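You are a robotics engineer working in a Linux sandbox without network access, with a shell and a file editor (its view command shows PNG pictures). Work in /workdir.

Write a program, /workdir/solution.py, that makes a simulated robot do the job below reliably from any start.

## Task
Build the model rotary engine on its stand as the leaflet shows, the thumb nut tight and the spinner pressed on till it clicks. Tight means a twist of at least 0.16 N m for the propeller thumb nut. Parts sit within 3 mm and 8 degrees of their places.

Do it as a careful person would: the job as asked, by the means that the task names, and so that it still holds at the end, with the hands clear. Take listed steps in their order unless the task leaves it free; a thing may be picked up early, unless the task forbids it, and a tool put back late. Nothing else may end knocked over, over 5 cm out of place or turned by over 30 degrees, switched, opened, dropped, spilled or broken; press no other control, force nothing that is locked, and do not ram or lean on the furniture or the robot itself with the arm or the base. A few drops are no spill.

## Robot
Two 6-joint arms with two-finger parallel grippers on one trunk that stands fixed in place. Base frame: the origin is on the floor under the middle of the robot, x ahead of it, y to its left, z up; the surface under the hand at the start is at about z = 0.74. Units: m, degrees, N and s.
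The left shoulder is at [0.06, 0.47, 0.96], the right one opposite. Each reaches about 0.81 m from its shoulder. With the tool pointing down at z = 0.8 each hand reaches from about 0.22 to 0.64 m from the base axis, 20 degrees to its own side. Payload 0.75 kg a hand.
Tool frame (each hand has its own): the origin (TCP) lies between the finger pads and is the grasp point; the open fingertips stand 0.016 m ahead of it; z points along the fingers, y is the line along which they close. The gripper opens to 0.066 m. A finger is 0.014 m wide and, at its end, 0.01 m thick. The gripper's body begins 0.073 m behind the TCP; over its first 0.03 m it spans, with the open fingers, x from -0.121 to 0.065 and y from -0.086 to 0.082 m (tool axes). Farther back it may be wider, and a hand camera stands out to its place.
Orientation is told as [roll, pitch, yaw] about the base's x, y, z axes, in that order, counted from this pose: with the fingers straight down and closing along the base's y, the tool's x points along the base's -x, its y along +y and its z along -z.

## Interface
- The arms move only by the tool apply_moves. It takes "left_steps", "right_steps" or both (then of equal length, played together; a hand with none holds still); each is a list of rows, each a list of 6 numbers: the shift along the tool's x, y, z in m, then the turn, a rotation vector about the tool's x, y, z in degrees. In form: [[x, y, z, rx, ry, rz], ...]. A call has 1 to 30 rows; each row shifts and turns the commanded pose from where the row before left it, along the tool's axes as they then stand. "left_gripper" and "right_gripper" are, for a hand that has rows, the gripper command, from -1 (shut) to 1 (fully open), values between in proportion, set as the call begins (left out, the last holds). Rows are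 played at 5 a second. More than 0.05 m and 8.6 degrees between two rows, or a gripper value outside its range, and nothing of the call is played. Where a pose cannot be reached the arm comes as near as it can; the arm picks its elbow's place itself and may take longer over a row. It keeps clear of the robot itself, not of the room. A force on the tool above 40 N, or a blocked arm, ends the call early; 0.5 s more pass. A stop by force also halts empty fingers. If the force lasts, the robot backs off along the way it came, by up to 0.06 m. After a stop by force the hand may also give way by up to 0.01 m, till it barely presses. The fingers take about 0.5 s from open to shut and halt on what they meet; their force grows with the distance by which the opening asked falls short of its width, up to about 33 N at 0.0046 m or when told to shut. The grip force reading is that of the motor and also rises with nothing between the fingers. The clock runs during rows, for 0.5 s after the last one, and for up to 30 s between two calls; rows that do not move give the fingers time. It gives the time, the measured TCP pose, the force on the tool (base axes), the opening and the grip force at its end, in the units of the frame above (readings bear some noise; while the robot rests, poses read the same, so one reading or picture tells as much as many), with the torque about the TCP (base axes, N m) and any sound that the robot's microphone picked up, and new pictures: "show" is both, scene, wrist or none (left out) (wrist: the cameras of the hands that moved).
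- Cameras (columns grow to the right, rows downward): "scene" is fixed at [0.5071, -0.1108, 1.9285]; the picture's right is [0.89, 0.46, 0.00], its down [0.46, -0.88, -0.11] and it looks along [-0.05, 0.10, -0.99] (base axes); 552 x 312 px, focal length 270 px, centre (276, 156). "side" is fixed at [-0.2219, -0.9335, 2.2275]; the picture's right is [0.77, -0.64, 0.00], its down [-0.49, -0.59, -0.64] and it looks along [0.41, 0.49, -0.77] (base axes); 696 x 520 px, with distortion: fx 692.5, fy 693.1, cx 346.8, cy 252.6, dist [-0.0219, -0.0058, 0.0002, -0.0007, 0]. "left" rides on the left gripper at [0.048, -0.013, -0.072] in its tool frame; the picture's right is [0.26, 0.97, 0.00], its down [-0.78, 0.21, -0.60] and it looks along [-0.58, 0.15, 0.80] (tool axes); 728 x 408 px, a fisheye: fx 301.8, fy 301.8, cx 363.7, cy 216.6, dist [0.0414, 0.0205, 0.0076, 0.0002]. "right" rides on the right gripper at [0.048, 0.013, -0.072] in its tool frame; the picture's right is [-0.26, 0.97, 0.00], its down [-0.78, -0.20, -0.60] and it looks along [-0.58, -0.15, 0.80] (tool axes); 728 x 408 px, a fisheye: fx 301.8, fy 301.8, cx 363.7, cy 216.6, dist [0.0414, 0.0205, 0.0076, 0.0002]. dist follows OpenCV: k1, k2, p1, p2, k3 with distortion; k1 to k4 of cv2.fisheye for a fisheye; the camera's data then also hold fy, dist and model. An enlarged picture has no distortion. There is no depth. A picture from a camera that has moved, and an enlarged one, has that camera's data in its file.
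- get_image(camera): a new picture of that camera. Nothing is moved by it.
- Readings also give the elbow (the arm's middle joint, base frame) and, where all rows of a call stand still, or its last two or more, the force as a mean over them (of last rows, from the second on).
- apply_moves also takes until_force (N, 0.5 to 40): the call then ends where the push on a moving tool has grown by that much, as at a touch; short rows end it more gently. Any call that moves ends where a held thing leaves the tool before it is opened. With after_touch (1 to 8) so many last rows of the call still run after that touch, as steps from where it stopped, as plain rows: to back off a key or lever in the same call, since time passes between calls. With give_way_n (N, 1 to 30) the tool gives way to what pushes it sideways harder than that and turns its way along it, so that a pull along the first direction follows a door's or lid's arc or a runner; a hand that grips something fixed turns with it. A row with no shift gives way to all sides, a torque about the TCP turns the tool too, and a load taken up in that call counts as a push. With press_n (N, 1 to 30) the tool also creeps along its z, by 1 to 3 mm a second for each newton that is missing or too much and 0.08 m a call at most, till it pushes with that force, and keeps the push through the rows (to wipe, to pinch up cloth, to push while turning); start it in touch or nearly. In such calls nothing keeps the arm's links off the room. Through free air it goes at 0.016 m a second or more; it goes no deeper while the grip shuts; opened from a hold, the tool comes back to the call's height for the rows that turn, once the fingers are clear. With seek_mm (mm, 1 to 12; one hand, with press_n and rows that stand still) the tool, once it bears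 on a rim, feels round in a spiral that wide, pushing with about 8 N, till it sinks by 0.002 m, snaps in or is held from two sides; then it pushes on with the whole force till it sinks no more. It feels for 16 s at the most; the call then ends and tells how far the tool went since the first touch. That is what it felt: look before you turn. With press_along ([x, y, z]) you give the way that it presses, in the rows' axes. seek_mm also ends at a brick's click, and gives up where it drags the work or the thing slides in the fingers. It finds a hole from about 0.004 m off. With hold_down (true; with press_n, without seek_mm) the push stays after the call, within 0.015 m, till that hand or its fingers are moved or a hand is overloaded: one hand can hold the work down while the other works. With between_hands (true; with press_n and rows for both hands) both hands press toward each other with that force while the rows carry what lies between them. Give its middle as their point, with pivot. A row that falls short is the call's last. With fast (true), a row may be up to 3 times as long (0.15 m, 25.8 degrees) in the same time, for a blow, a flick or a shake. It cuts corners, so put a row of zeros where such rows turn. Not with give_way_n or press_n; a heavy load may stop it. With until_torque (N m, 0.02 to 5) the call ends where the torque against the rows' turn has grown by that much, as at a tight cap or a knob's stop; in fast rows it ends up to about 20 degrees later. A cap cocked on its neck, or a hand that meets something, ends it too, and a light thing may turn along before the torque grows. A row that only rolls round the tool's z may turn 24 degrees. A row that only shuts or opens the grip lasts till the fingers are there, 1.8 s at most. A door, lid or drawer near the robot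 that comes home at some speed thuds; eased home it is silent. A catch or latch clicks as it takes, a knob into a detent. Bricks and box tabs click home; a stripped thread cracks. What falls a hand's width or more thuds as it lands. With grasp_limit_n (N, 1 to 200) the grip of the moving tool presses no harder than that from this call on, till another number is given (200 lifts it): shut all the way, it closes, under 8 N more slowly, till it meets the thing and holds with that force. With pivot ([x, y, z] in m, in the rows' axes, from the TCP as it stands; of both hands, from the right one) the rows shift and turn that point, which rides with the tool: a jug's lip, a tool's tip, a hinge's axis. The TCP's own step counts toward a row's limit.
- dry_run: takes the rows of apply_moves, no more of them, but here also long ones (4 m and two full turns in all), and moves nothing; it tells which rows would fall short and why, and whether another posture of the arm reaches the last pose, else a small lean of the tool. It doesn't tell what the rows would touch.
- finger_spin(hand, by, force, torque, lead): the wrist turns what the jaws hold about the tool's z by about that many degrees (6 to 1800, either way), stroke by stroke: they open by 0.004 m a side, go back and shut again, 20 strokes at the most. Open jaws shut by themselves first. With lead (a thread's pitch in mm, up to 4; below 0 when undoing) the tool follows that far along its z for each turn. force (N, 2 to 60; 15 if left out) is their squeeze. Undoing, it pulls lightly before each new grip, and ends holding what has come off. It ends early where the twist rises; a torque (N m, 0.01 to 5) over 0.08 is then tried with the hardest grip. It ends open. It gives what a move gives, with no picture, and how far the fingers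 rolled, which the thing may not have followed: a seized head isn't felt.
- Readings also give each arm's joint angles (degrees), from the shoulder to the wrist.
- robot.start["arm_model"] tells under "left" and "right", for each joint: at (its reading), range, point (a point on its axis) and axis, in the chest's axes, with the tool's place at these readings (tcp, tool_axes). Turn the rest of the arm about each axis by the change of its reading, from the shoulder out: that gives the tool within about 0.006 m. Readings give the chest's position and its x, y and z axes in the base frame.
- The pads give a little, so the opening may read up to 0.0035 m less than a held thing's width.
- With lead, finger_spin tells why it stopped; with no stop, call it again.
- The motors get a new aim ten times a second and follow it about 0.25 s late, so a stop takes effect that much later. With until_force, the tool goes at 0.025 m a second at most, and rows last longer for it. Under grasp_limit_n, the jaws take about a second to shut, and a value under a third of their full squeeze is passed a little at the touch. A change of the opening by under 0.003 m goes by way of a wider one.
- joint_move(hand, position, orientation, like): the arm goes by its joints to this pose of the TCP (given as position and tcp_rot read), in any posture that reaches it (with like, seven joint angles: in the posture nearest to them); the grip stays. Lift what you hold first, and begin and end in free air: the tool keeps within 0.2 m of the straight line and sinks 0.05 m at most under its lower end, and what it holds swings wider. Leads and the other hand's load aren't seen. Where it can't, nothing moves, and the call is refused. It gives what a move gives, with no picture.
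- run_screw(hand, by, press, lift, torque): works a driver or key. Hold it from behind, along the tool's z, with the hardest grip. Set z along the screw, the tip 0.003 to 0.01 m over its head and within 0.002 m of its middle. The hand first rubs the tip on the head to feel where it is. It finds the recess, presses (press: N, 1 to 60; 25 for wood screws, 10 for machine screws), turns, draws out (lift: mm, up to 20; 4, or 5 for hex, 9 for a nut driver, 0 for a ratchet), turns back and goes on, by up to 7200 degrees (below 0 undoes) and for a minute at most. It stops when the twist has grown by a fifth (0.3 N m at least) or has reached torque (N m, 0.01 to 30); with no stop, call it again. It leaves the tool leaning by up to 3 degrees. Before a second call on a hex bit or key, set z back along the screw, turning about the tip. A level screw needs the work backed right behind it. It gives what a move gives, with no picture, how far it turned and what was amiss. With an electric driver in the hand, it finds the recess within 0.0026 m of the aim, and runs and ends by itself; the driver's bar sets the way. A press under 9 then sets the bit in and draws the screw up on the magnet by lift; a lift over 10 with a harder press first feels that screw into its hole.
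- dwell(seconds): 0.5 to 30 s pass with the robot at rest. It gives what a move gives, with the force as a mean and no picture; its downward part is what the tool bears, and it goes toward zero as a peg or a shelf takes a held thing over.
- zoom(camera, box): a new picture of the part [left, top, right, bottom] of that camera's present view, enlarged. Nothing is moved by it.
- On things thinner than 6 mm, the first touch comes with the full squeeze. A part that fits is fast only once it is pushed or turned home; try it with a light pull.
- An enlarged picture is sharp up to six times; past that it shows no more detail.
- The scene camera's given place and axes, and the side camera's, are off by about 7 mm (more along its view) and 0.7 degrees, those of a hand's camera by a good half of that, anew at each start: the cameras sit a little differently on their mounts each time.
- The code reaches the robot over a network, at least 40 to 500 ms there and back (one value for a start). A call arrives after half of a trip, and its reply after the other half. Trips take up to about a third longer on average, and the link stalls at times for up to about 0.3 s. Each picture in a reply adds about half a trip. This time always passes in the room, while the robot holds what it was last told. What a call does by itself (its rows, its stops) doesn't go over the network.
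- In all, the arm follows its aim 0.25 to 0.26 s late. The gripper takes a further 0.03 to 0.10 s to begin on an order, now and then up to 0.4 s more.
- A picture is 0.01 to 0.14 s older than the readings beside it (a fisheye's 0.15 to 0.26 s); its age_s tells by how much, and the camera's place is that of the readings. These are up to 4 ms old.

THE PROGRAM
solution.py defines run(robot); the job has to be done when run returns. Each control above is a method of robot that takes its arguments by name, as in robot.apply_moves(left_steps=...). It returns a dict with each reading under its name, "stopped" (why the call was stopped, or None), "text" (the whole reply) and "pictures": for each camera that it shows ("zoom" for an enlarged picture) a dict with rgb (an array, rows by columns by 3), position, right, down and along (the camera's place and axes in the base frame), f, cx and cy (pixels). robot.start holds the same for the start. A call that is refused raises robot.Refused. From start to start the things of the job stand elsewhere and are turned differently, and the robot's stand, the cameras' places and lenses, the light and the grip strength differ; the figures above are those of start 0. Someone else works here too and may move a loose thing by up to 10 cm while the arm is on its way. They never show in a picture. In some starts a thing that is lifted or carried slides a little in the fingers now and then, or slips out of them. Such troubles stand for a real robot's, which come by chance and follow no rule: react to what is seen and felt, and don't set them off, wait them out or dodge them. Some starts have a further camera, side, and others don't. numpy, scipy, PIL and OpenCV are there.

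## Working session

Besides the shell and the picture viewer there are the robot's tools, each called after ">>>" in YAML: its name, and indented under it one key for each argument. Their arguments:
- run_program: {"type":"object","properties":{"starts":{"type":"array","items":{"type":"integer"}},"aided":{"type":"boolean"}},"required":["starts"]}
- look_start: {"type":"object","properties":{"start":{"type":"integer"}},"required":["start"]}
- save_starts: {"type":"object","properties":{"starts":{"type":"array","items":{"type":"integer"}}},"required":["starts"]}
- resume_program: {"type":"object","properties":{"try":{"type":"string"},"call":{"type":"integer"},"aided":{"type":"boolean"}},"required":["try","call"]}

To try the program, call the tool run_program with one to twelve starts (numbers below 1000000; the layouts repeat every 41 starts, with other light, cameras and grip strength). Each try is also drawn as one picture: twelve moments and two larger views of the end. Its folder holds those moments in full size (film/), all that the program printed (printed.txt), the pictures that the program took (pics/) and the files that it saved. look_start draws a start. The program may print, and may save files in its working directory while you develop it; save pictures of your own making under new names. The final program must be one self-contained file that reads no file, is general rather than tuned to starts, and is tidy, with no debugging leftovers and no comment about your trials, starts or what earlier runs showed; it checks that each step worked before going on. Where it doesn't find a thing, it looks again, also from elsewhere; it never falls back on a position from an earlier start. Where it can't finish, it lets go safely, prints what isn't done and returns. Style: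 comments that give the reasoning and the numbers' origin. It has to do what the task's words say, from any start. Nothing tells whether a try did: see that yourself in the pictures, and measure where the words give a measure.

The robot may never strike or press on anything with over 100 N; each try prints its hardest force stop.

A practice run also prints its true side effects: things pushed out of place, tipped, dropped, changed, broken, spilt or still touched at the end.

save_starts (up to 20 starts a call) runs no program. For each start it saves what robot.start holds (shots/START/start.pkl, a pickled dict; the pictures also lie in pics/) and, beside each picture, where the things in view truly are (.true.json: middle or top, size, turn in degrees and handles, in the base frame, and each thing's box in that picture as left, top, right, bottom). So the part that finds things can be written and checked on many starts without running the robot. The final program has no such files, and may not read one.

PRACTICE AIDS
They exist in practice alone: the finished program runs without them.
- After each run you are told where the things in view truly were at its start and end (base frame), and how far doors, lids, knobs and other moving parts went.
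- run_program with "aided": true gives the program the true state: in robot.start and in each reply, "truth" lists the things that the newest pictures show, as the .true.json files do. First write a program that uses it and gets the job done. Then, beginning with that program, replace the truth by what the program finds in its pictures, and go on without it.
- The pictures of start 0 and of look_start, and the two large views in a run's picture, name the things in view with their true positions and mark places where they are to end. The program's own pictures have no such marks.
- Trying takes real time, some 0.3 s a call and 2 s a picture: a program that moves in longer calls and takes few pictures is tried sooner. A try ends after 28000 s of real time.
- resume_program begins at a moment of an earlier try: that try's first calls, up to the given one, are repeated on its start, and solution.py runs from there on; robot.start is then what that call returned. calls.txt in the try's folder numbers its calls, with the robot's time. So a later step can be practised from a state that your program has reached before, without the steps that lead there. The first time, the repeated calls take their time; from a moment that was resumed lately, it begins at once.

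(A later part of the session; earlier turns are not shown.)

```bash
cd /workdir && ls -la . src runs | head -100 && wc -l src/*.py *.py
```

```text
.:
total 920
drwxr-xr-x  9 agent agent   4096 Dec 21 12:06 .
drwxr-xr-x 22 root  root    4096 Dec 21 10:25 ..
drwxr-xr-x  2 agent agent   4096 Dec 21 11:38 __pycache__
-rw-r--r--  1 agent agent 783884 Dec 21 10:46 an1.pkl
-rw-r--r--  1 agent agent    697 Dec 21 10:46 an1.py
-rw-r--r--  1 agent agent    962 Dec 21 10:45 an2.py
-rw-r--r--  1 agent agent   4416 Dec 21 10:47 an3.py
-rw-r--r--  1 agent agent   1183 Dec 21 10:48 an4.py
-rw-r--r--  1 agent agent    235 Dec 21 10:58 an5.py
-rw-r--r--  1 agent agent   1418 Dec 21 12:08 data.py
-rw-r--r--  1 agent agent   2761 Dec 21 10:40 dev.py
-rw-r--r--  1 agent agent   2851 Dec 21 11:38 dev2.py
-rw-r--r--  1 agent agent   2578 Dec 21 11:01 dimfit.py
-rw-r--r--  1 agent agent   2268 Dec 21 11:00 m1.py
-rw-r--r--  1 agent agent   3032 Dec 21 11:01 m2.py
-rw-r--r--  1 agent agent   2600 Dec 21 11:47 m3.py
-rw-r--r--  1 agent agent   1644 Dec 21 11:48 m4.py
-rw-r--r--  1 agent agent   2137 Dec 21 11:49 m5.py
-rw-r--r--  1 agent agent   1230 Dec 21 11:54 m6.py
-rw-r--r--  1 agent agent   2840 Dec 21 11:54 mvfit.py
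drwxr-xr-x  2 agent agent   4096 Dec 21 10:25 pics
drwxr-xr-x 31 agent agent   4096 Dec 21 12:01 runs
-rw-r--r--  1 agent agent    837 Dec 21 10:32 sheet.py
drwxr-xr-x 42 agent agent   4096 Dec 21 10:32 shots
-rw-r--r--  1 agent agent    256 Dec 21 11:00 side3.npy
-rw-r--r--  1 agent agent   1215 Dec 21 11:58 solution.py
drwxr-xr-x  3 agent agent   4096 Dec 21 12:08 src
drwxr-xr-x  3 agent agent   4096 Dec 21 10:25 start0
-rw-r--r--  1 agent agent    766 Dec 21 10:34 stats.py
-rw-r--r--  1 agent agent    981 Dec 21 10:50 t1.py
-rw-r--r--  1 agent agent    212 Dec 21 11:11 t2.py
-rw-r--r--  1 agent agent    508 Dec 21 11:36 t3.py
-rw-r--r--  1 agent agent   1910 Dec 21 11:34 t4.py
-rw-r--r--  1 agent agent   1172 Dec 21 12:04 t5.py
-rw-r--r--  1 agent agent   1400 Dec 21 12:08 t6.py
drwxr-xr-x  2 agent agent   4096 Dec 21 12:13 v

runs:
total 124
drwxr-xr-x 31 agent agent 4096 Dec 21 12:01 .
drwxr-xr-x  9 agent agent 4096 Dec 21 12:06 ..
drwxr-xr-x  4 agent agent 4096 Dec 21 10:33 003_start3
drwxr-xr-x  4 agent agent 4096 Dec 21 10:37 004_start3
drwxr-xr-x  4 agent agent 4096 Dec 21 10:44 005_start3
drwxr-xr-x  4 agent agent 4096 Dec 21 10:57 006_start3
drwxr-xr-x  4 agent agent 4096 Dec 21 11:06 007_start3
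drwxr-xr-x  4 agent agent 4096 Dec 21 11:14 008_start14
drwxr-xr-x  4 agent agent 4096 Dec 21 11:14 008_start30
drwxr-xr-x  4 agent agent 4096 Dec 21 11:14 008_start4
drwxr-xr-x  4 agent agent 4096 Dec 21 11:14 008_start8
drwxr-xr-x  4 agent agent 4096 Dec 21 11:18 009_start4
drwxr-xr-x  4 agent agent 4096 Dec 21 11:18 009_start8
drwxr-xr-x  4 agent agent 4096 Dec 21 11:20 010_start4
drwxr-xr-x  4 agent agent 4096 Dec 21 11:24 011_start8
drwxr-xr-x  4 agent agent 4096 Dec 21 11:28 012_start8
drwxr-xr-x  4 agent agent 4096 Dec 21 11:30 013_start8
drwxr-xr-x  4 agent agent 4096 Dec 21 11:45 014_start14
drwxr-xr-x  4 agent agent 4096 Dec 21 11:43 014_start4
drwxr-xr-x  4 agent agent 4096 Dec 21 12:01 015_start0
drwxr-xr-x  4 agent agent 4096 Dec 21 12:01 015_start11
drwxr-xr-x  4 agent agent 4096 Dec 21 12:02 015_start13
drwxr-xr-x  4 agent agent 4096 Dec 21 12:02 015_start14
drwxr-xr-x  4 agent agent 4096 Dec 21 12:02 015_start17
drwxr-xr-x  4 agent agent 4096 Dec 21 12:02 015_start2
drwxr-xr-x  4 agent agent 4096 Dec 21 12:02 015_start22
drwxr-xr-x  4 agent agent 4096 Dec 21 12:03 015_start31
drwxr-xr-x  4 agent agent 4096 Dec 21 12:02 015_start37
drwxr-xr-x  4 agent agent 4096 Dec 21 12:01 015_start39
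drwxr-xr-x  4 agent agent 4096 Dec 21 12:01 015_start4
drwxr-xr-x  4 agent agent 4096 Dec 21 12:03 015_start5

src:
total 88
drwxr-xr-x 3 agent agent  4096 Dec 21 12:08 .
drwxr-xr-x 9 agent agent  4096 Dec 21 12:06 ..
drwxr-xr-x 2 agent agent  4096 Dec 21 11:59 __pycache__
-rw-r--r-- 1 agent agent  2884 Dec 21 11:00 a_geom.py
-rw-r--r-- 1 agent agent  6790 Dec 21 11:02 b_grid.py
-rw-r--r-- 1 agent agent 18301 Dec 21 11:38 c_arm.py
-rw-r--r-- 1 agent agent 12254 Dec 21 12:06 d_shape.py
-rw-r--r-- 1 agent agent  8977 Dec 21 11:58 e_parts.py
-rw-r--r-- 1 agent agent  1483 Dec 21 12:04 f_survey.py
-rw-r--r-- 1 agent agent 11358 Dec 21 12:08 g_find.py
-rw-r--r-- 1 agent agent  3229 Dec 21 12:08 h_bench.py
   101 src/a_geom.py
   130 src/b_grid.py
   358 src/c_arm.py
   237 src/d_shape.py
   199 src/e_parts.py
    31 src/f_survey.py
   216 src/g_find.py
    65 src/h_bench.py
    14 an1.py
    18 an2.py
    78 an3.py
    21 an4.py
     5 an5.py
    26 data.py
    46 dev.py
    54 dev2.py
    38 dimfit.py
    35 m1.py
    48 m2.py
    32 m3.py
    27 m4.py
    29 m5.py
    22 m6.py
    41 mvfit.py
    15 sheet.py
    18 solution.py
    14 stats.py
    16 t1.py
     5 t2.py
     7 t3.py
    32 t4.py
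    17 t5.py
    15 t6.py
  2010 total
```

```bash
cd /workdir && cat src/a_geom.py src/b_grid.py src/c_arm.py
```

```text
import cv2
import numpy as np
from scipy.spatial import ConvexHull
from scipy.spatial.transform import Rotation

MM = 0.001
DEG = np.pi / 180
X, Y, Z = np.eye(3)


# ---------------------------------------------------------------- poses and cameras

def pose(position=(0, 0, 0), axes=None):
    """A 4 x 4 matrix from a position and a 3 x 3 matrix whose columns are the axes."""
    T = np.eye(4)
    T[:3, 3] = position
    if axes is not None:
        T[:3, :3] = axes
    return T


def turn(vector):
    """The 3 x 3 matrix of a rotation vector."""
    return cv2.Rodrigues(np.asarray(vector, float).reshape(3))[0]


def turn_of(R):
    """The rotation vector of a pose or a 3 x 3 matrix."""
    return Rotation.from_matrix(R[:3, :3]).as_rotvec()


def spun(vector):
    """The pose that only turns."""
    return pose(axes=turn(vector))


def inv(T):
    return pose(-T[:3, :3].T @ T[:3, 3], T[:3, :3].T)


def apply(T, points):
    return np.asarray(points) @ T[:3, :3].T + T[:3, 3]


def shifted(T, by):
    """The pose moved along the outer frame's axes."""
    return pose(T[:3, 3] + by, T[:3, :3])


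def gap(A, B):
    """What takes pose A to pose B: the shift and the rotation vector, in the outer frame."""
    return np.r_[B[:3, 3] - A[:3, 3], turn_of(B[:3, :3] @ A[:3, :3].T)]


def nudged(T, by):
    """The pose moved by a gap."""
    return pose(T[:3, 3] + by[:3], turn(by[3:]) @ T[:3, :3])


def norm(v):
    return np.linalg.norm(v, axis=-1)


def unit(v):
    v = np.asarray(v, float)
    return v / np.maximum(norm(v), 1e-12)[..., None]


def wrap(angle, period=2 * np.pi):
    return (angle + period / 2) % period - period / 2


def heading(T):
    """The direction of a pose's x axis, seen from above."""
    return np.arctan2(T[1, 0], T[0, 0])


def radial(angle):
    return np.stack([np.cos(angle), np.sin(angle), np.zeros_like(angle)], -1)


def camera_pose(picture):
    """The pose that a picture's data give; its axes are the picture's right, down and along."""
    u, _, vt = np.linalg.svd(np.column_stack([picture[k] for k in ('right', 'down', 'along')]))
    return pose(picture['position'], u @ vt)


def to_pixels(picture, points):
    """Where points in a camera's frame lie in its whole picture, with the lens's distortion."""
    p = np.asarray(points, float).reshape(-1, 3)
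    r = np.maximum(np.hypot(p[:, 0], p[:, 1]), 1e-9)
    if picture.get('model') == 'fisheye':
        t = np.arctan2(r, p[:, 2])
        k = picture['dist']
        scale = t * (1 + k[0] * t ** 2 + k[1] * t ** 4 + k[2] * t ** 6 + k[3] * t ** 8) / r
    else:
        scale = 1 / np.maximum(p[:, 2], 1e-3)
        if picture.get('model') == 'radial':
            s = np.minimum(r * scale, 1.5) ** 2
            scale = scale * (1 + picture['dist'][0] * s + picture['dist'][1] * s ** 2)
    return p[:, :2] * scale[:, None] * picture['f'] + [picture['cx'], picture['cy']]
from a_geom import *

# ---------------------------------------------------------------- enlarged pictures, and the mat's grid

GRID = 20 * MM          # pitch of the lines printed on the cutting mat


class View:
    """An enlarged picture: a pinhole camera without distortion."""

    def __init__(self, picture):
        self.rgb = picture['rgb']
        self.f, self.centre = picture['f'], np.array([picture['cx'], picture['cy']]) - 0.5
        self.size = np.array(self.rgb.shape[1::-1])
        self.read = camera_pose(picture)
        self._lines, self._slopes = None, {}

    def project(self, points):
        return points[..., :2] / np.maximum(points[..., 2:], 1e-3) * self.f + self.centre

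    def rays(self, pixels):
        pixels = np.asarray(pixels, float)
        return np.concatenate([(pixels - self.centre) / self.f, np.ones_like(pixels[..., :1])], -1)

    def inside(self, pixels, margin=0):
        return np.all((pixels >= margin) & (pixels <= self.size - 1 - margin), -1)

    def slopes(self, level):
        """Each colour's slope along columns and rows, and the brightness, in the picture halved so many times."""
        if level not in self._slopes:
            small = cv2.resize(self.rgb.astype(np.float32), None, fx=0.5 ** level, fy=0.5 ** level,
                               interpolation=cv2.INTER_AREA)
            small = cv2.GaussianBlur(small, (0, 0), 0.7 if level else 1.0)
            self._slopes[level] = [cv2.Sobel(small, -1, i, 1 - i, scale=1 / 8) for i in (1, 0)] + [small.mean(2) + 40]
        return self._slopes[level]

    def grid_lines(self, distance):
        """Points on the mat's pale lines, each as its ray and the normal of the plane through the line."""
        if self._lines is None:
            # Work at a scale where a line (under 1 mm wide) is about two pixels wide.
            shrink = min(1.0, 2400 * distance / self.f)
            small = cv2.resize(self.rgb, None, fx=shrink, fy=shrink, interpolation=cv2.INTER_AREA)
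            light = np.log(cv2.GaussianBlur(small.astype(np.float32).mean(2), (0, 0), 1.3) + 8)
            gx, gy = (cv2.Sobel(light, -1, i, 1 - i, scale=1 / 8) for i in (1, 0))
            xx, xy, yy = (cv2.Sobel(light, -1, i, 2 - i, scale=1 / 4) for i in (2, 1, 0))
            bend = (xx + yy) / 2 - np.hypot((xx - yy) / 2, xy)
            across = np.arctan2(2 * xy, xx - yy) / 2 + np.pi / 2
            nx, ny = np.cos(across), np.sin(across)
            offset = -(gx * nx + gy * ny) / np.minimum(bend, -1e-6)
            mat = cv2.erode(is_mat(cv2.blur(small, (3, 3))).astype(np.uint8), np.ones((7, 7), np.uint8)) > 0
            ridge = mat & (bend < -0.004) & (np.abs(offset) < 0.55) & (np.abs(xx + yy - bend) < -0.3 * bend)
            _, label, stats, _ = cv2.connectedComponentsWithStats(ridge.astype(np.uint8))
            v, u = np.nonzero(ridge & (stats[label, cv2.CC_STAT_AREA] >= 7))
            keep = slice(None, None, max(1, len(u) // 2500))
            v, u = v[keep], u[keep]
            normal = np.c_[nx[v, u], ny[v, u]]
            rays = self.rays((np.c_[u, v] + offset[v, u, None] * normal + 0.5) / shrink - 0.5)
            along = np.c_[-normal[:, 1], normal[:, 0], np.zeros(len(u))]
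            self._lines = rays, unit(np.cross(rays, along)), self.f * shrink
        return self._lines


def is_mat(rgb):
    """The mat is green under any of the colour casts; no part and nothing else on the bench is."""
    r, g, b = np.moveaxis(rgb.astype(np.float32), -1, 0)
    return (g > 1.04 * r + 2) & (g > 1.04 * b + 2)


def grid_terms(view, C, width):
    """Normal equations (H, g) that pull camera pose C, in the mat's frame, onto the grid, and the share that fits.

    The lines are straight and parallel, but printed up to half a millimetre off their pitch, so each
    line gets an offset of its own. width is the miss, in pixels, beyond which a point counts for little.
    """
    rays, planes, f = view.grid_lines(C[2, 3])
    d, n = rays @ C[:3, :3].T, planes @ C[:3, :3].T
    good = (np.abs(n[:, :2]).min(1) < 0.2) & (d[:, 2] < -0.35 * norm(d))
    d, n = d[good], n[good]
    axis = (np.abs(n[:, 0]) < np.abs(n[:, 1])).astype(int)      # the coordinate that a line holds fixed
    i = np.arange(len(d))
    depth = -C[2, 3] / d[:, 2]
    arm = d * depth[:, None]
    place = (arm + C[:3, 3])[i, axis]
    slope = np.eye(3)[axis] - Z * (d[i, axis] / d[:, 2])[:, None]
    scale = f / depth / norm(slope)
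    J = np.c_[slope, np.cross(arm, slope)] * scale[:, None]
    miss = wrap(place, GRID)
    names, line = np.unique(2 * np.round(place / GRID) + axis, return_inverse=True)
    offset = np.clip([np.median(miss[line == k]) for k in range(len(names))], -0.7 * MM, 0.7 * MM)
    left = (miss - offset[line]) * scale
    w = 1 / (1 + (left / width) ** 2) ** 2
    own = np.eye(len(names))[line] * scale[:, None]
    link, firm = (J.T * w) @ own, w @ own ** 2 + 1 / (0.3 * MM) ** 2
    H = (J.T * w) @ J - (link / firm) @ link.T
    g = (J.T * w) @ (miss * scale) - (link / firm) @ (own.T @ (w * miss * scale))
    hit = np.abs(left) < 0.7
    return H, g, hit.mean() * (min(np.sum(hit & (axis == a)) for a in (0, 1)) >= 40)


def fit_grid(view, C, spread=0.25):
    """The camera's pose over the mat, from a guess C that may be several degrees off.

    The lines' directions give the orientation, their spacing the height and their phase the place,
    up to whole squares: the place nearest to the guess is taken. Returns None without a clear grid.
    """
    rays, planes, _ = view.grid_lines(C[2, 3])
    if len(rays) < 150:
        return None
    R = C[:3, :3]
    for width in (0.2, 0.15, 0.1, 0.07, 0.05, 0.04, 0.04):
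        n = planes @ R.T
        along = np.eye(3)[(np.abs(n[:, 0]) > np.abs(n[:, 1])).astype(int)]
        miss, J = np.sum(n * along, 1), np.cross(n, along)
        w = 1 / (1 + (miss / width) ** 2) ** 2
        R = turn(-np.linalg.solve((J.T * w) @ J + 0.1 * np.eye(3), (J.T * w) @ miss)) @ R
    d = rays @ R.T
    good = (np.abs(miss) < 0.08) & (d[:, 2] < -0.5 * norm(d))
    flat = [(d[:, a] / -d[:, 2])[good & (along[:, a] == 0)] for a in (0, 1)]
    if min(map(len, flat)) < 40:
        return None
    heights = C[2, 3] * np.exp(np.arange(-spread, spread, 0.004))
    waves = np.array([np.exp(2j * np.pi / GRID * np.outer(heights, u)).sum(1) for u in flat])
    best = np.argmax(np.abs(waves).sum(0))
    place = C[:2, 3] + wrap(-np.angle(waves[:, best]) / (2 * np.pi) * GRID - C[:2, 3], GRID)
    C = pose([*place, heights[best]], R)
    for width in (6, 4, 3, 2, 1.5, 1, 0.7, 0.5, 0.5):
        H, g, share = grid_terms(view, C, width)
        C = nudged(C, -np.linalg.solve(H + 1e-3 * np.eye(6), g))
    view.grid_quality = share, np.sqrt(np.diag(np.linalg.inv(H + 1e-3 * np.eye(6))))
    return C if share > 0.6 else None
from b_grid import *

# ---------------------------------------------------------------- the arms

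HAND_DOWN = np.diag([-1.0, 1.0, -1.0])      # the tool's axes at roll, pitch and yaw 0
JOINTS = [0, 1, 3, 4, 5, 6]                 # the third of the seven readings belongs to no joint
FULL_OPENING = 66 * MM


class Trouble(Exception):
    """A step did not go as it should."""


class Arm:
    """One arm, with the errors of its readings learnt from what its camera sees.

    Poses are in the mat's frame: z = 0 on the mat, x and y along its grid, the origin near the robot's.
    Joint angles q are always those of the readings.
    """

    # What is learnt, with its spread as the task's words give it: six joint offsets, the place and
    # lean of the arm's foot, the camera's seat on the hand, and the sag of shoulder, elbow and wrist.
    SPREAD = np.r_[[2.5 * DEG] * 6, [15 * MM] * 2, 6 * MM, [1 * DEG] * 3, [4 * MM] * 3, [0.5 * DEG] * 3, [0.3 * DEG] * 3]
    # Each joint's stiffness in N m per radian, from the force readings against the joint's lag.
    STIFFNESS = np.array([100, 90, 200, 40, 100, 10.0])

    def __init__(self, robot, side, mat):
        self.robot, self.side, self.mat = robot, side, mat
        start = robot.start
        model, chest = start['arm_model'][side], pose(start['chest position'], np.transpose(start['chest axes']))
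        self.at = np.radians(model['at'])[JOINTS]
        self.limits = np.radians(model['range'])[JOINTS]
        self.points = apply(chest, np.array(model['point'])[JOINTS])
        self.axes = unit(np.array(model['axis'])[JOINTS]) @ chest[:3, :3].T
        self.home = self.read_pose(start)
        self.lens = start['pictures'][side]
        self.seat = inv(self.home) @ camera_pose(self.lens)
        self.shoulder = apply(inv(mat), self.points[1])
        self.errors = np.zeros(len(self.SPREAD))
        self.grip_shift = np.zeros(3)       # from the tool as reckoned to the tool that the fingers show
        self.sightings, self.calibrated = [], False
        self.q = self.at.copy()
        self.aim = self.at.copy()
        self.slack = np.zeros(6)            # how far the middle of each joint's play lies off the expected
        self.command = self.home.copy()
        self.opening, self.squeeze = start[side + '_opening'], 0.0
        self.stopped, self.said = None, ''

    # ---- kinematics

    def read_pose(self, reply):
        axes = Rotation.from_euler('xyz', reply[self.side + '_tcp_rot'], degrees=True).as_matrix()
        return pose(reply[self.side + '_position'], axes @ HAND_DOWN)

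    def chain(self, q):
        """The tool's pose by the robot's own model, and each joint's axis and a point on it."""
        R, t = np.eye(3), np.zeros(3)
        axes, points = np.empty((6, 3)), np.empty((6, 3))
        for j in range(6):
            axes[j], points[j] = R @ self.axes[j], R @ self.points[j] + t
            R = R @ turn(self.axes[j] * (q[j] - self.at[j]))
            t = points[j] - R @ self.points[j]
        return pose(t, R) @ self.home, axes, points

    def true_chain(self, q, errors=None):
        """The same, in the mat's frame and with the errors learnt."""
        e = self.errors if errors is None else errors
        lean = np.array([q[1] + 0.2, q[1] + q[2], q[1] + q[2] + q[4]])      # of upper arm, forearm and hand
        load = np.cumsum((np.sin(lean) * [1.0, 0.7, 0.2])[::-1])[::-1]
        T, axes, points = self.chain(q + e[:6] + np.array([0, e[18] * load[0], e[19] * load[1], 0, e[20] * load[2], 0]))
        foot = inv(self.mat) @ pose(self.points[1] + e[6:9], turn(e[9:12])) @ pose(-self.points[1])
        return foot @ T, axes @ foot[:3, :3].T, apply(foot, points)

    def camera_seat(self, errors=None):
        e = self.errors if errors is None else errors
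        return nudged(self.seat, e[12:18])

    def camera(self, q=None):
        return self.true_chain(self.q if q is None else q)[0] @ self.camera_seat()

    def tool(self, q=None):
        return self.true_chain(self.q if q is None else q)[0] @ pose(self.grip_shift)

    @staticmethod
    def jacobian(T, axes, points):
        return np.c_[np.cross(axes, T[:3, 3] - points), axes].T

    def _solve(self, chain, T, q):
        for _ in range(25):
            here, axes, points = chain(q)
            miss = gap(here, T)
            if np.abs(miss).max() < 2e-6:
                return q
            J = self.jacobian(here, axes, points)
            step = np.linalg.solve(J.T @ J + 1e-7 * np.eye(6), J.T @ miss)
            q = q + step * min(1, 0.4 / np.abs(step).max())
        return None

    def solve(self, T, spare=3 * DEG):
        """The joint angles for a tool pose, elbow up and wrist unflipped; None where there are none."""
        T = T @ pose(-self.grip_shift)
        upper, fore = norm(self.points[2] - self.points[1]), norm(self.points[4] - self.points[2])
        to_wrist = apply(T, [0, 0, -norm(self.home[:3, 3] - self.points[4])]) - self.shoulder
        reach = norm(to_wrist)
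        if reach > upper + fore + 5 * MM:
            return None
        # A first guess from the arm's triangle.
        elbow = np.arccos(np.clip((reach ** 2 - upper ** 2 - fore ** 2) / (2 * upper * fore), -0.95, 0.98))
        lean = np.arccos(to_wrist[2] / reach) - elbow / 2
        waist = np.arctan2(to_wrist[1], to_wrist[0]) * self.axes[0, 2]
        q = np.array([waist, lean - 0.2, elbow + 0.2, 0, 0, 0])
        _, axes, points = self.chain(q)
        z, forearm = T[:3, 2], unit(points[4] - points[2])
        bent = np.cross(axes[4], forearm)
        q[3] = np.arctan2(z @ np.cross(axes[3], bent), z @ bent)
        q[4] = np.arccos(np.clip(z @ forearm, -1, 1))
        here, axes, _ = self.chain(q)
        q[5] = gap(here, T)[3:] @ axes[5]
        q = self._solve(self.true_chain, T, q)
        if q is None:
            return None
        q[5] = wrap(q[5])
        return q if self.within_limits(q, spare) else None

    def within_limits(self, q, spare=3 * DEG):
        """Leaves room for the play, and keeps elbow and wrist from going straight, where they follow badly."""
        return bool(np.all((q > self.limits[:, 0] + spare) & (q < self.limits[:, 1] - spare))
                    and q[2] > 28 * DEG + spare and q[4] > 7 * DEG + spare and abs(q[3]) < 115 * DEG - spare)

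    # ---- learning the errors

    def sight(self, view):
        """Notes where the mat's grid shows the camera to be, up to whole squares. Says whether it did."""
        C = fit_grid(view, view.pose, 0.03 if self.calibrated else 0.2)
        if C is None:
            return False
        H = grid_terms(view, C, 0.5)[0] / 0.3 ** 2 + np.diag(np.r_[[1.0] * 3, [0.01] * 3])
        floor = np.diag(np.r_[[0.2 * MM] * 3, [0.04 * DEG] * 3] ** 2)       # what the model leaves unexplained
        self.sightings = self.sightings[:8] + self.sightings[8:][-24:] + [(view.q, C, np.linalg.inv(H) + floor)]
        if self.calibrated:
            self.refit()
            view.pose = self.camera(view.q)
        return True

    def calibrate(self, phase=None):
        """Settles on which square each sighting lies, and returns where the grid lies against the robot's axes.

        The lines' directions and spacing alone fix the errors to a few millimetres, which tells the squares.
        """
        self.refit(False)
        misses = np.array([gap(self.camera(q), C)[:2] for q, C, _ in self.sightings])
        own = np.angle(np.exp(2j * np.pi * misses / GRID).sum(0)) / (2 * np.pi) * GRID
        own = own if phase is None else phase + wrap(own - phase, GRID)
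        self.sightings = [(q, shifted(C, np.r_[own + wrap(miss - own, GRID) - miss, 0]), covariance)
                          for (q, C, covariance), miss in zip(self.sightings, misses)]
        self.refit()
        self.refit()
        self.calibrated = True
        return own

    def refit(self, squares_known=True):
        for _ in range(2 if squares_known else 4):
            H, g = np.diag(self.SPREAD ** -2), self.errors / self.SPREAD ** 2
            for q, C, covariance in self.sightings:
                miss, J = self._sighting_terms(q, C)
                W = np.linalg.inv(covariance + (0 if squares_known else np.diag([1.0, 1.0, 0, 0, 0, 0])))
                if self.calibrated:
                    W = W / (1 + miss @ W @ miss / 50)
                H, g = H + J.T @ W @ J, g + J.T @ W @ miss
            self.errors = self.errors - np.linalg.solve(H, g)

    def _sighting_terms(self, q, C):
        T, axes, points = self.true_chain(q)
        here = T @ self.camera_seat()
        joints = self.jacobian(here, axes, points)
        lean = np.array([q[1] + 0.2, q[1] + q[2], q[1] + q[2] + q[4]])
        load = np.cumsum((np.sin(lean) * [1.0, 0.7, 0.2])[::-1])[::-1]
        foot = self.jacobian(here, np.eye(3), points[1])
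        J = np.c_[joints, np.eye(6)[:, :3], foot, np.kron(np.eye(2), T[:3, :3]), joints[:, [1, 2, 4]] * load]
        return gap(C, here), J

    # ---- moving

    def _heard(self, reply):
        """Joint angles and pose are each rounded; together they tell the angles more finely."""
        rough = q = np.radians(reply[self.side + '_joint angles'])[JOINTS]
        read, W = self.read_pose(reply), np.diag(np.r_[[0.06 * MM] * 3, [0.04 * DEG] * 3] ** -2)
        for _ in range(2):
            T, axes, points = self.chain(q)
            J, firm = self.jacobian(T, axes, points), (0.04 * DEG) ** -2
            q = q + np.linalg.solve(J.T @ W @ J + firm * np.eye(6), J.T @ W @ gap(T, read) + firm * (rough - q))
        self.q = q
        self.opening, self.squeeze = reply[self.side + '_opening'], reply[self.side + '_gripper_force']
        self.stopped, self.said = reply['stopped'], reply['text']
        if self.stopped:        # a stop leaves the commanded pose at the measured one
            self.aim, self.command = q.copy(), read

    def jump(self, q):
        """Goes by the joints to these angles. As the pose is told outright, the commanded pose is then known."""
        T = self.chain(q)[0]
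        angles = Rotation.from_matrix(T[:3, :3] @ HAND_DOWN).as_euler('xyz', degrees=True)
        self.aim, self.command = q.copy(), T
        self._heard(self.robot.joint_move(hand=self.side, position=T[:3, 3].tolist(), orientation=angles.tolist(),
                                          like=np.insert(q / DEG, 2, 0).tolist()))

    def play_of(self, q):
        """The middle and the half width of the band of aim less angle in which friction holds each joint still.

        The arm's weight bears on the shoulder's band in proportion to the reach.
        """
        reach = 0.3 * (np.sin(q[1] + 0.2) + np.sin(q[1] + q[2])) + 0.1 * np.sin(q[1] + q[2] + q[4])
        middle = np.array([0, -0.45 - 1.85 * reach, -0.3, 0, 0, 0]) * DEG
        return middle + self.slack, np.array([0.15, 0.75 + 0.75 * reach, 0.33, 0.1, 0.2, 0.15]) * DEG

    def send(self, poses, opening=None, still=0, **options):
        """Sends the commanded pose through a list of poses. Rows are rounded as the robot rounds them."""
        rows = []
        for T in poses:
            step = inv(self.command) @ T
            shift, roll = np.round(step[:3, 3], 4), np.round(turn_of(step) / DEG, 2)
            rows.append([*shift.tolist(), *roll.tolist()])
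            self.command = self.command @ pose(shift, turn(roll * DEG))
        rows += [[0.0] * 6] * max(still, not rows)
        if opening is not None:
            options[self.side + '_gripper'] = float(np.clip(2 * opening / FULL_OPENING - 1, -1, 1))
        for first in range(0, len(rows), 30):
            self._heard(self.robot.apply_moves(**{self.side + '_steps': rows[first:first + 30]}, **options))
            if self.stopped:
                break

    def play(self, aims, **options):
        """Sends the arm through a list of joint aims, in rows within the allowed size."""
        poses = [self.command]
        for aim in aims:
            count = 1
            while True:
                more = [self.chain(self.aim + (aim - self.aim) * (i + 1) / count)[0] for i in range(count)]
                steps = np.array([gap(a, b) for a, b in zip(poses[-1:] + more, more)])
                size = max(norm(steps[:, :3]).max() / 0.049, norm(steps[:, 3:]).max() / (8.5 * DEG))
                if size <= 1:
                    break
                count = int(np.ceil(count * size))
            poses += more
            self.aim = aim.copy()
        self.send(poses[1:], **options)

    def _note_play(self, way):
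        """A joint that has just turned one way rests at that edge of its band; any other lies inside it."""
        middle, half = self.play_of(self.q)
        lag = self.aim - self.q - middle
        self.slack = np.clip(self.slack + np.where(way != 0, lag - way * half, lag - np.clip(lag, -half, half)),
                             -0.8 * DEG, 0.8 * DEG)

    def follow(self, path, learn=False, **options):
        """Moves through joint angles, each joint led by its play in the direction that it turns."""
        aims, last, start = [], self.q, self.q
        lead = self.aim - self.q
        for q in path:
            middle, half = self.play_of(q)
            way = np.clip((q - last) / (0.06 * DEG), -1, 1)
            lead = middle + way * half + (1 - np.abs(way)) * np.clip(lead - middle, -half, half)
            aims.append(q + lead)
            last = q
        self.play(aims, **options)
        if learn and not self.stopped:
            self._note_play(np.where((np.abs(way) == 1) & ((self.q - start) * way > 0.1 * DEG), way, 0))

    def creep(self, by, weights=(1, 1, 0.3), learn=True, **options):
        """Shifts the tool a little without a turn of the commanded pose, which would land about 1 mm astray.

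        The shift to command is the one whose effect, through the joints' play, comes nearest.
        """
        to_aims = np.linalg.inv(self.jacobian(*self.chain(self.aim)))[:, :3]
        J, (middle, half), start = self.jacobian(*self.true_chain(self.q))[:3], self.play_of(self.q), self.q
        lattice = np.stack(np.meshgrid(*[np.arange(-7, 8)] * 3), -1).reshape(-1, 3)
        best = np.array(by, float)
        for pitch in (1.2 * MM, 0.3 * MM, 0.1 * MM):
            shifts = best + lattice * pitch
            lag = self.aim + shifts @ to_aims.T - start - middle
            effect = (lag - np.clip(lag, -half, half)) @ J.T
            best = shifts[np.argmin(norm((effect - by) * weights) ** 2 + 0.001 * norm(shifts - by) ** 2)]
        self.aim = self._solve(self.chain, shifted(self.command, best), self.aim)
        self.send([shifted(self.command, best)], **options)
        if learn and not self.stopped:
            self._note_play(np.where(np.abs(self.q - start) > 0.08 * DEG, np.sign(self.q - start), 0))

    def settle(self, T, within=1 * MM, height=1.5 * MM, lean=1 * DEG, tries=8):
        """Brings the tool to a pose nearby, by its readings. Says whether it got there."""
        for _ in range(tries):
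            miss = gap(self.tool(), T)
            if norm(miss[:2]) < within and abs(miss[2]) < height and norm(miss[3:]) < lean:
                return True
            if norm(miss[3:]) > lean or miss[2] > height or norm(miss[:3]) > 6 * MM:
                q = self.solve(T, 0)
                if q is None:
                    return False
                self.follow([q], learn=True, still=1)
            else:
                self.creep(np.r_[miss[:2], min(miss[2], 0)], still=1)
            if self.stopped:
                return False
        return False

    def line(self, T, step=0.04, start=None):
        """Joint angles along the straight way to a tool pose; None if that pose is out of reach."""
        start = self.q if start is None else start
        goal, here = self.solve(T, 0), self.tool(start)
        if goal is None:
            return None
        count = int(max(1, np.ceil(norm(T[:3, 3] - here[:3, 3]) / step), np.ceil(np.abs(goal - start).max() / (8 * DEG))))
        path = []
        for i in range(1, count):
            q = start + (goal - start) * i / count
            place = here[:3, 3] + (T[:3, 3] - here[:3, 3]) * i / count
            exact = self._solve(self.true_chain, pose(place, self.tool(q)[:3, :3]) @ pose(-self.grip_shift), q)
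            path.append(exact if exact is not None and self.within_limits(exact, 0) else q)
        return path + [goal]

    # ---- looking

    def zoom(self, box):
        """An enlarged picture, taken at rest, since the picture is older than its data.

        Those data are also a fresh and finer reading of the arm's pose.
        """
        for _ in range(3):
            view = View(self.robot.zoom(camera=self.side, box=[int(round(b)) for b in box])['pictures']['zoom'])
            before, fine = self.tool(), self._solve(self.chain, view.read @ inv(self.seat), self.q)
            self.q = self.q if fine is None else fine
            moved = gap(before, self.tool())
            if norm(moved[:3]) < 0.7 * MM and norm(moved[3:]) < 0.2 * DEG:
                break
            self.send([], still=2)
        view.q, view.pose, view.tool, view.opening = self.q.copy(), self.camera(), self.tool(), self.opening
        return view

    def zoom_on(self, points, margin=6):
        """An enlarged picture of some points in the mat's frame."""
        pixels = to_pixels(self.lens, apply(inv(self.camera()), points))
        size = np.array(self.lens['rgb'].shape[1::-1])
        low = np.clip(pixels.min(0) - margin, 0, size - 40)
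        return self.zoom([*low, *np.clip(pixels.max(0) + margin, low + 40, size)])

    def looking(self, target, distance, swing=0.0, lean=0.0):
        """The most upright tool pose in reach that shows a point in the open space just ahead of the fingers.

        swing turns the hand about the line of sight.
        """
        eye = self.seat[:3, 3]
        ray = unit([0, 0, 0.085] - eye)
        upright = turn(unit(np.cross(HAND_DOWN @ ray, -Z)) * np.arccos(ray[2])) @ HAND_DOWN
        outward = turn(Z * np.arctan2(*(target - self.shoulder)[1::-1]))
        for angle in np.arange(lean, 65 * DEG, 5 * DEG):
            R = outward @ turn(-Y * angle) @ turn(Z * swing) @ upright
            T = pose(target - R @ (eye + ray * distance), R)
            if self.solve(T, 8 * DEG) is not None:
                return T
        return None
```

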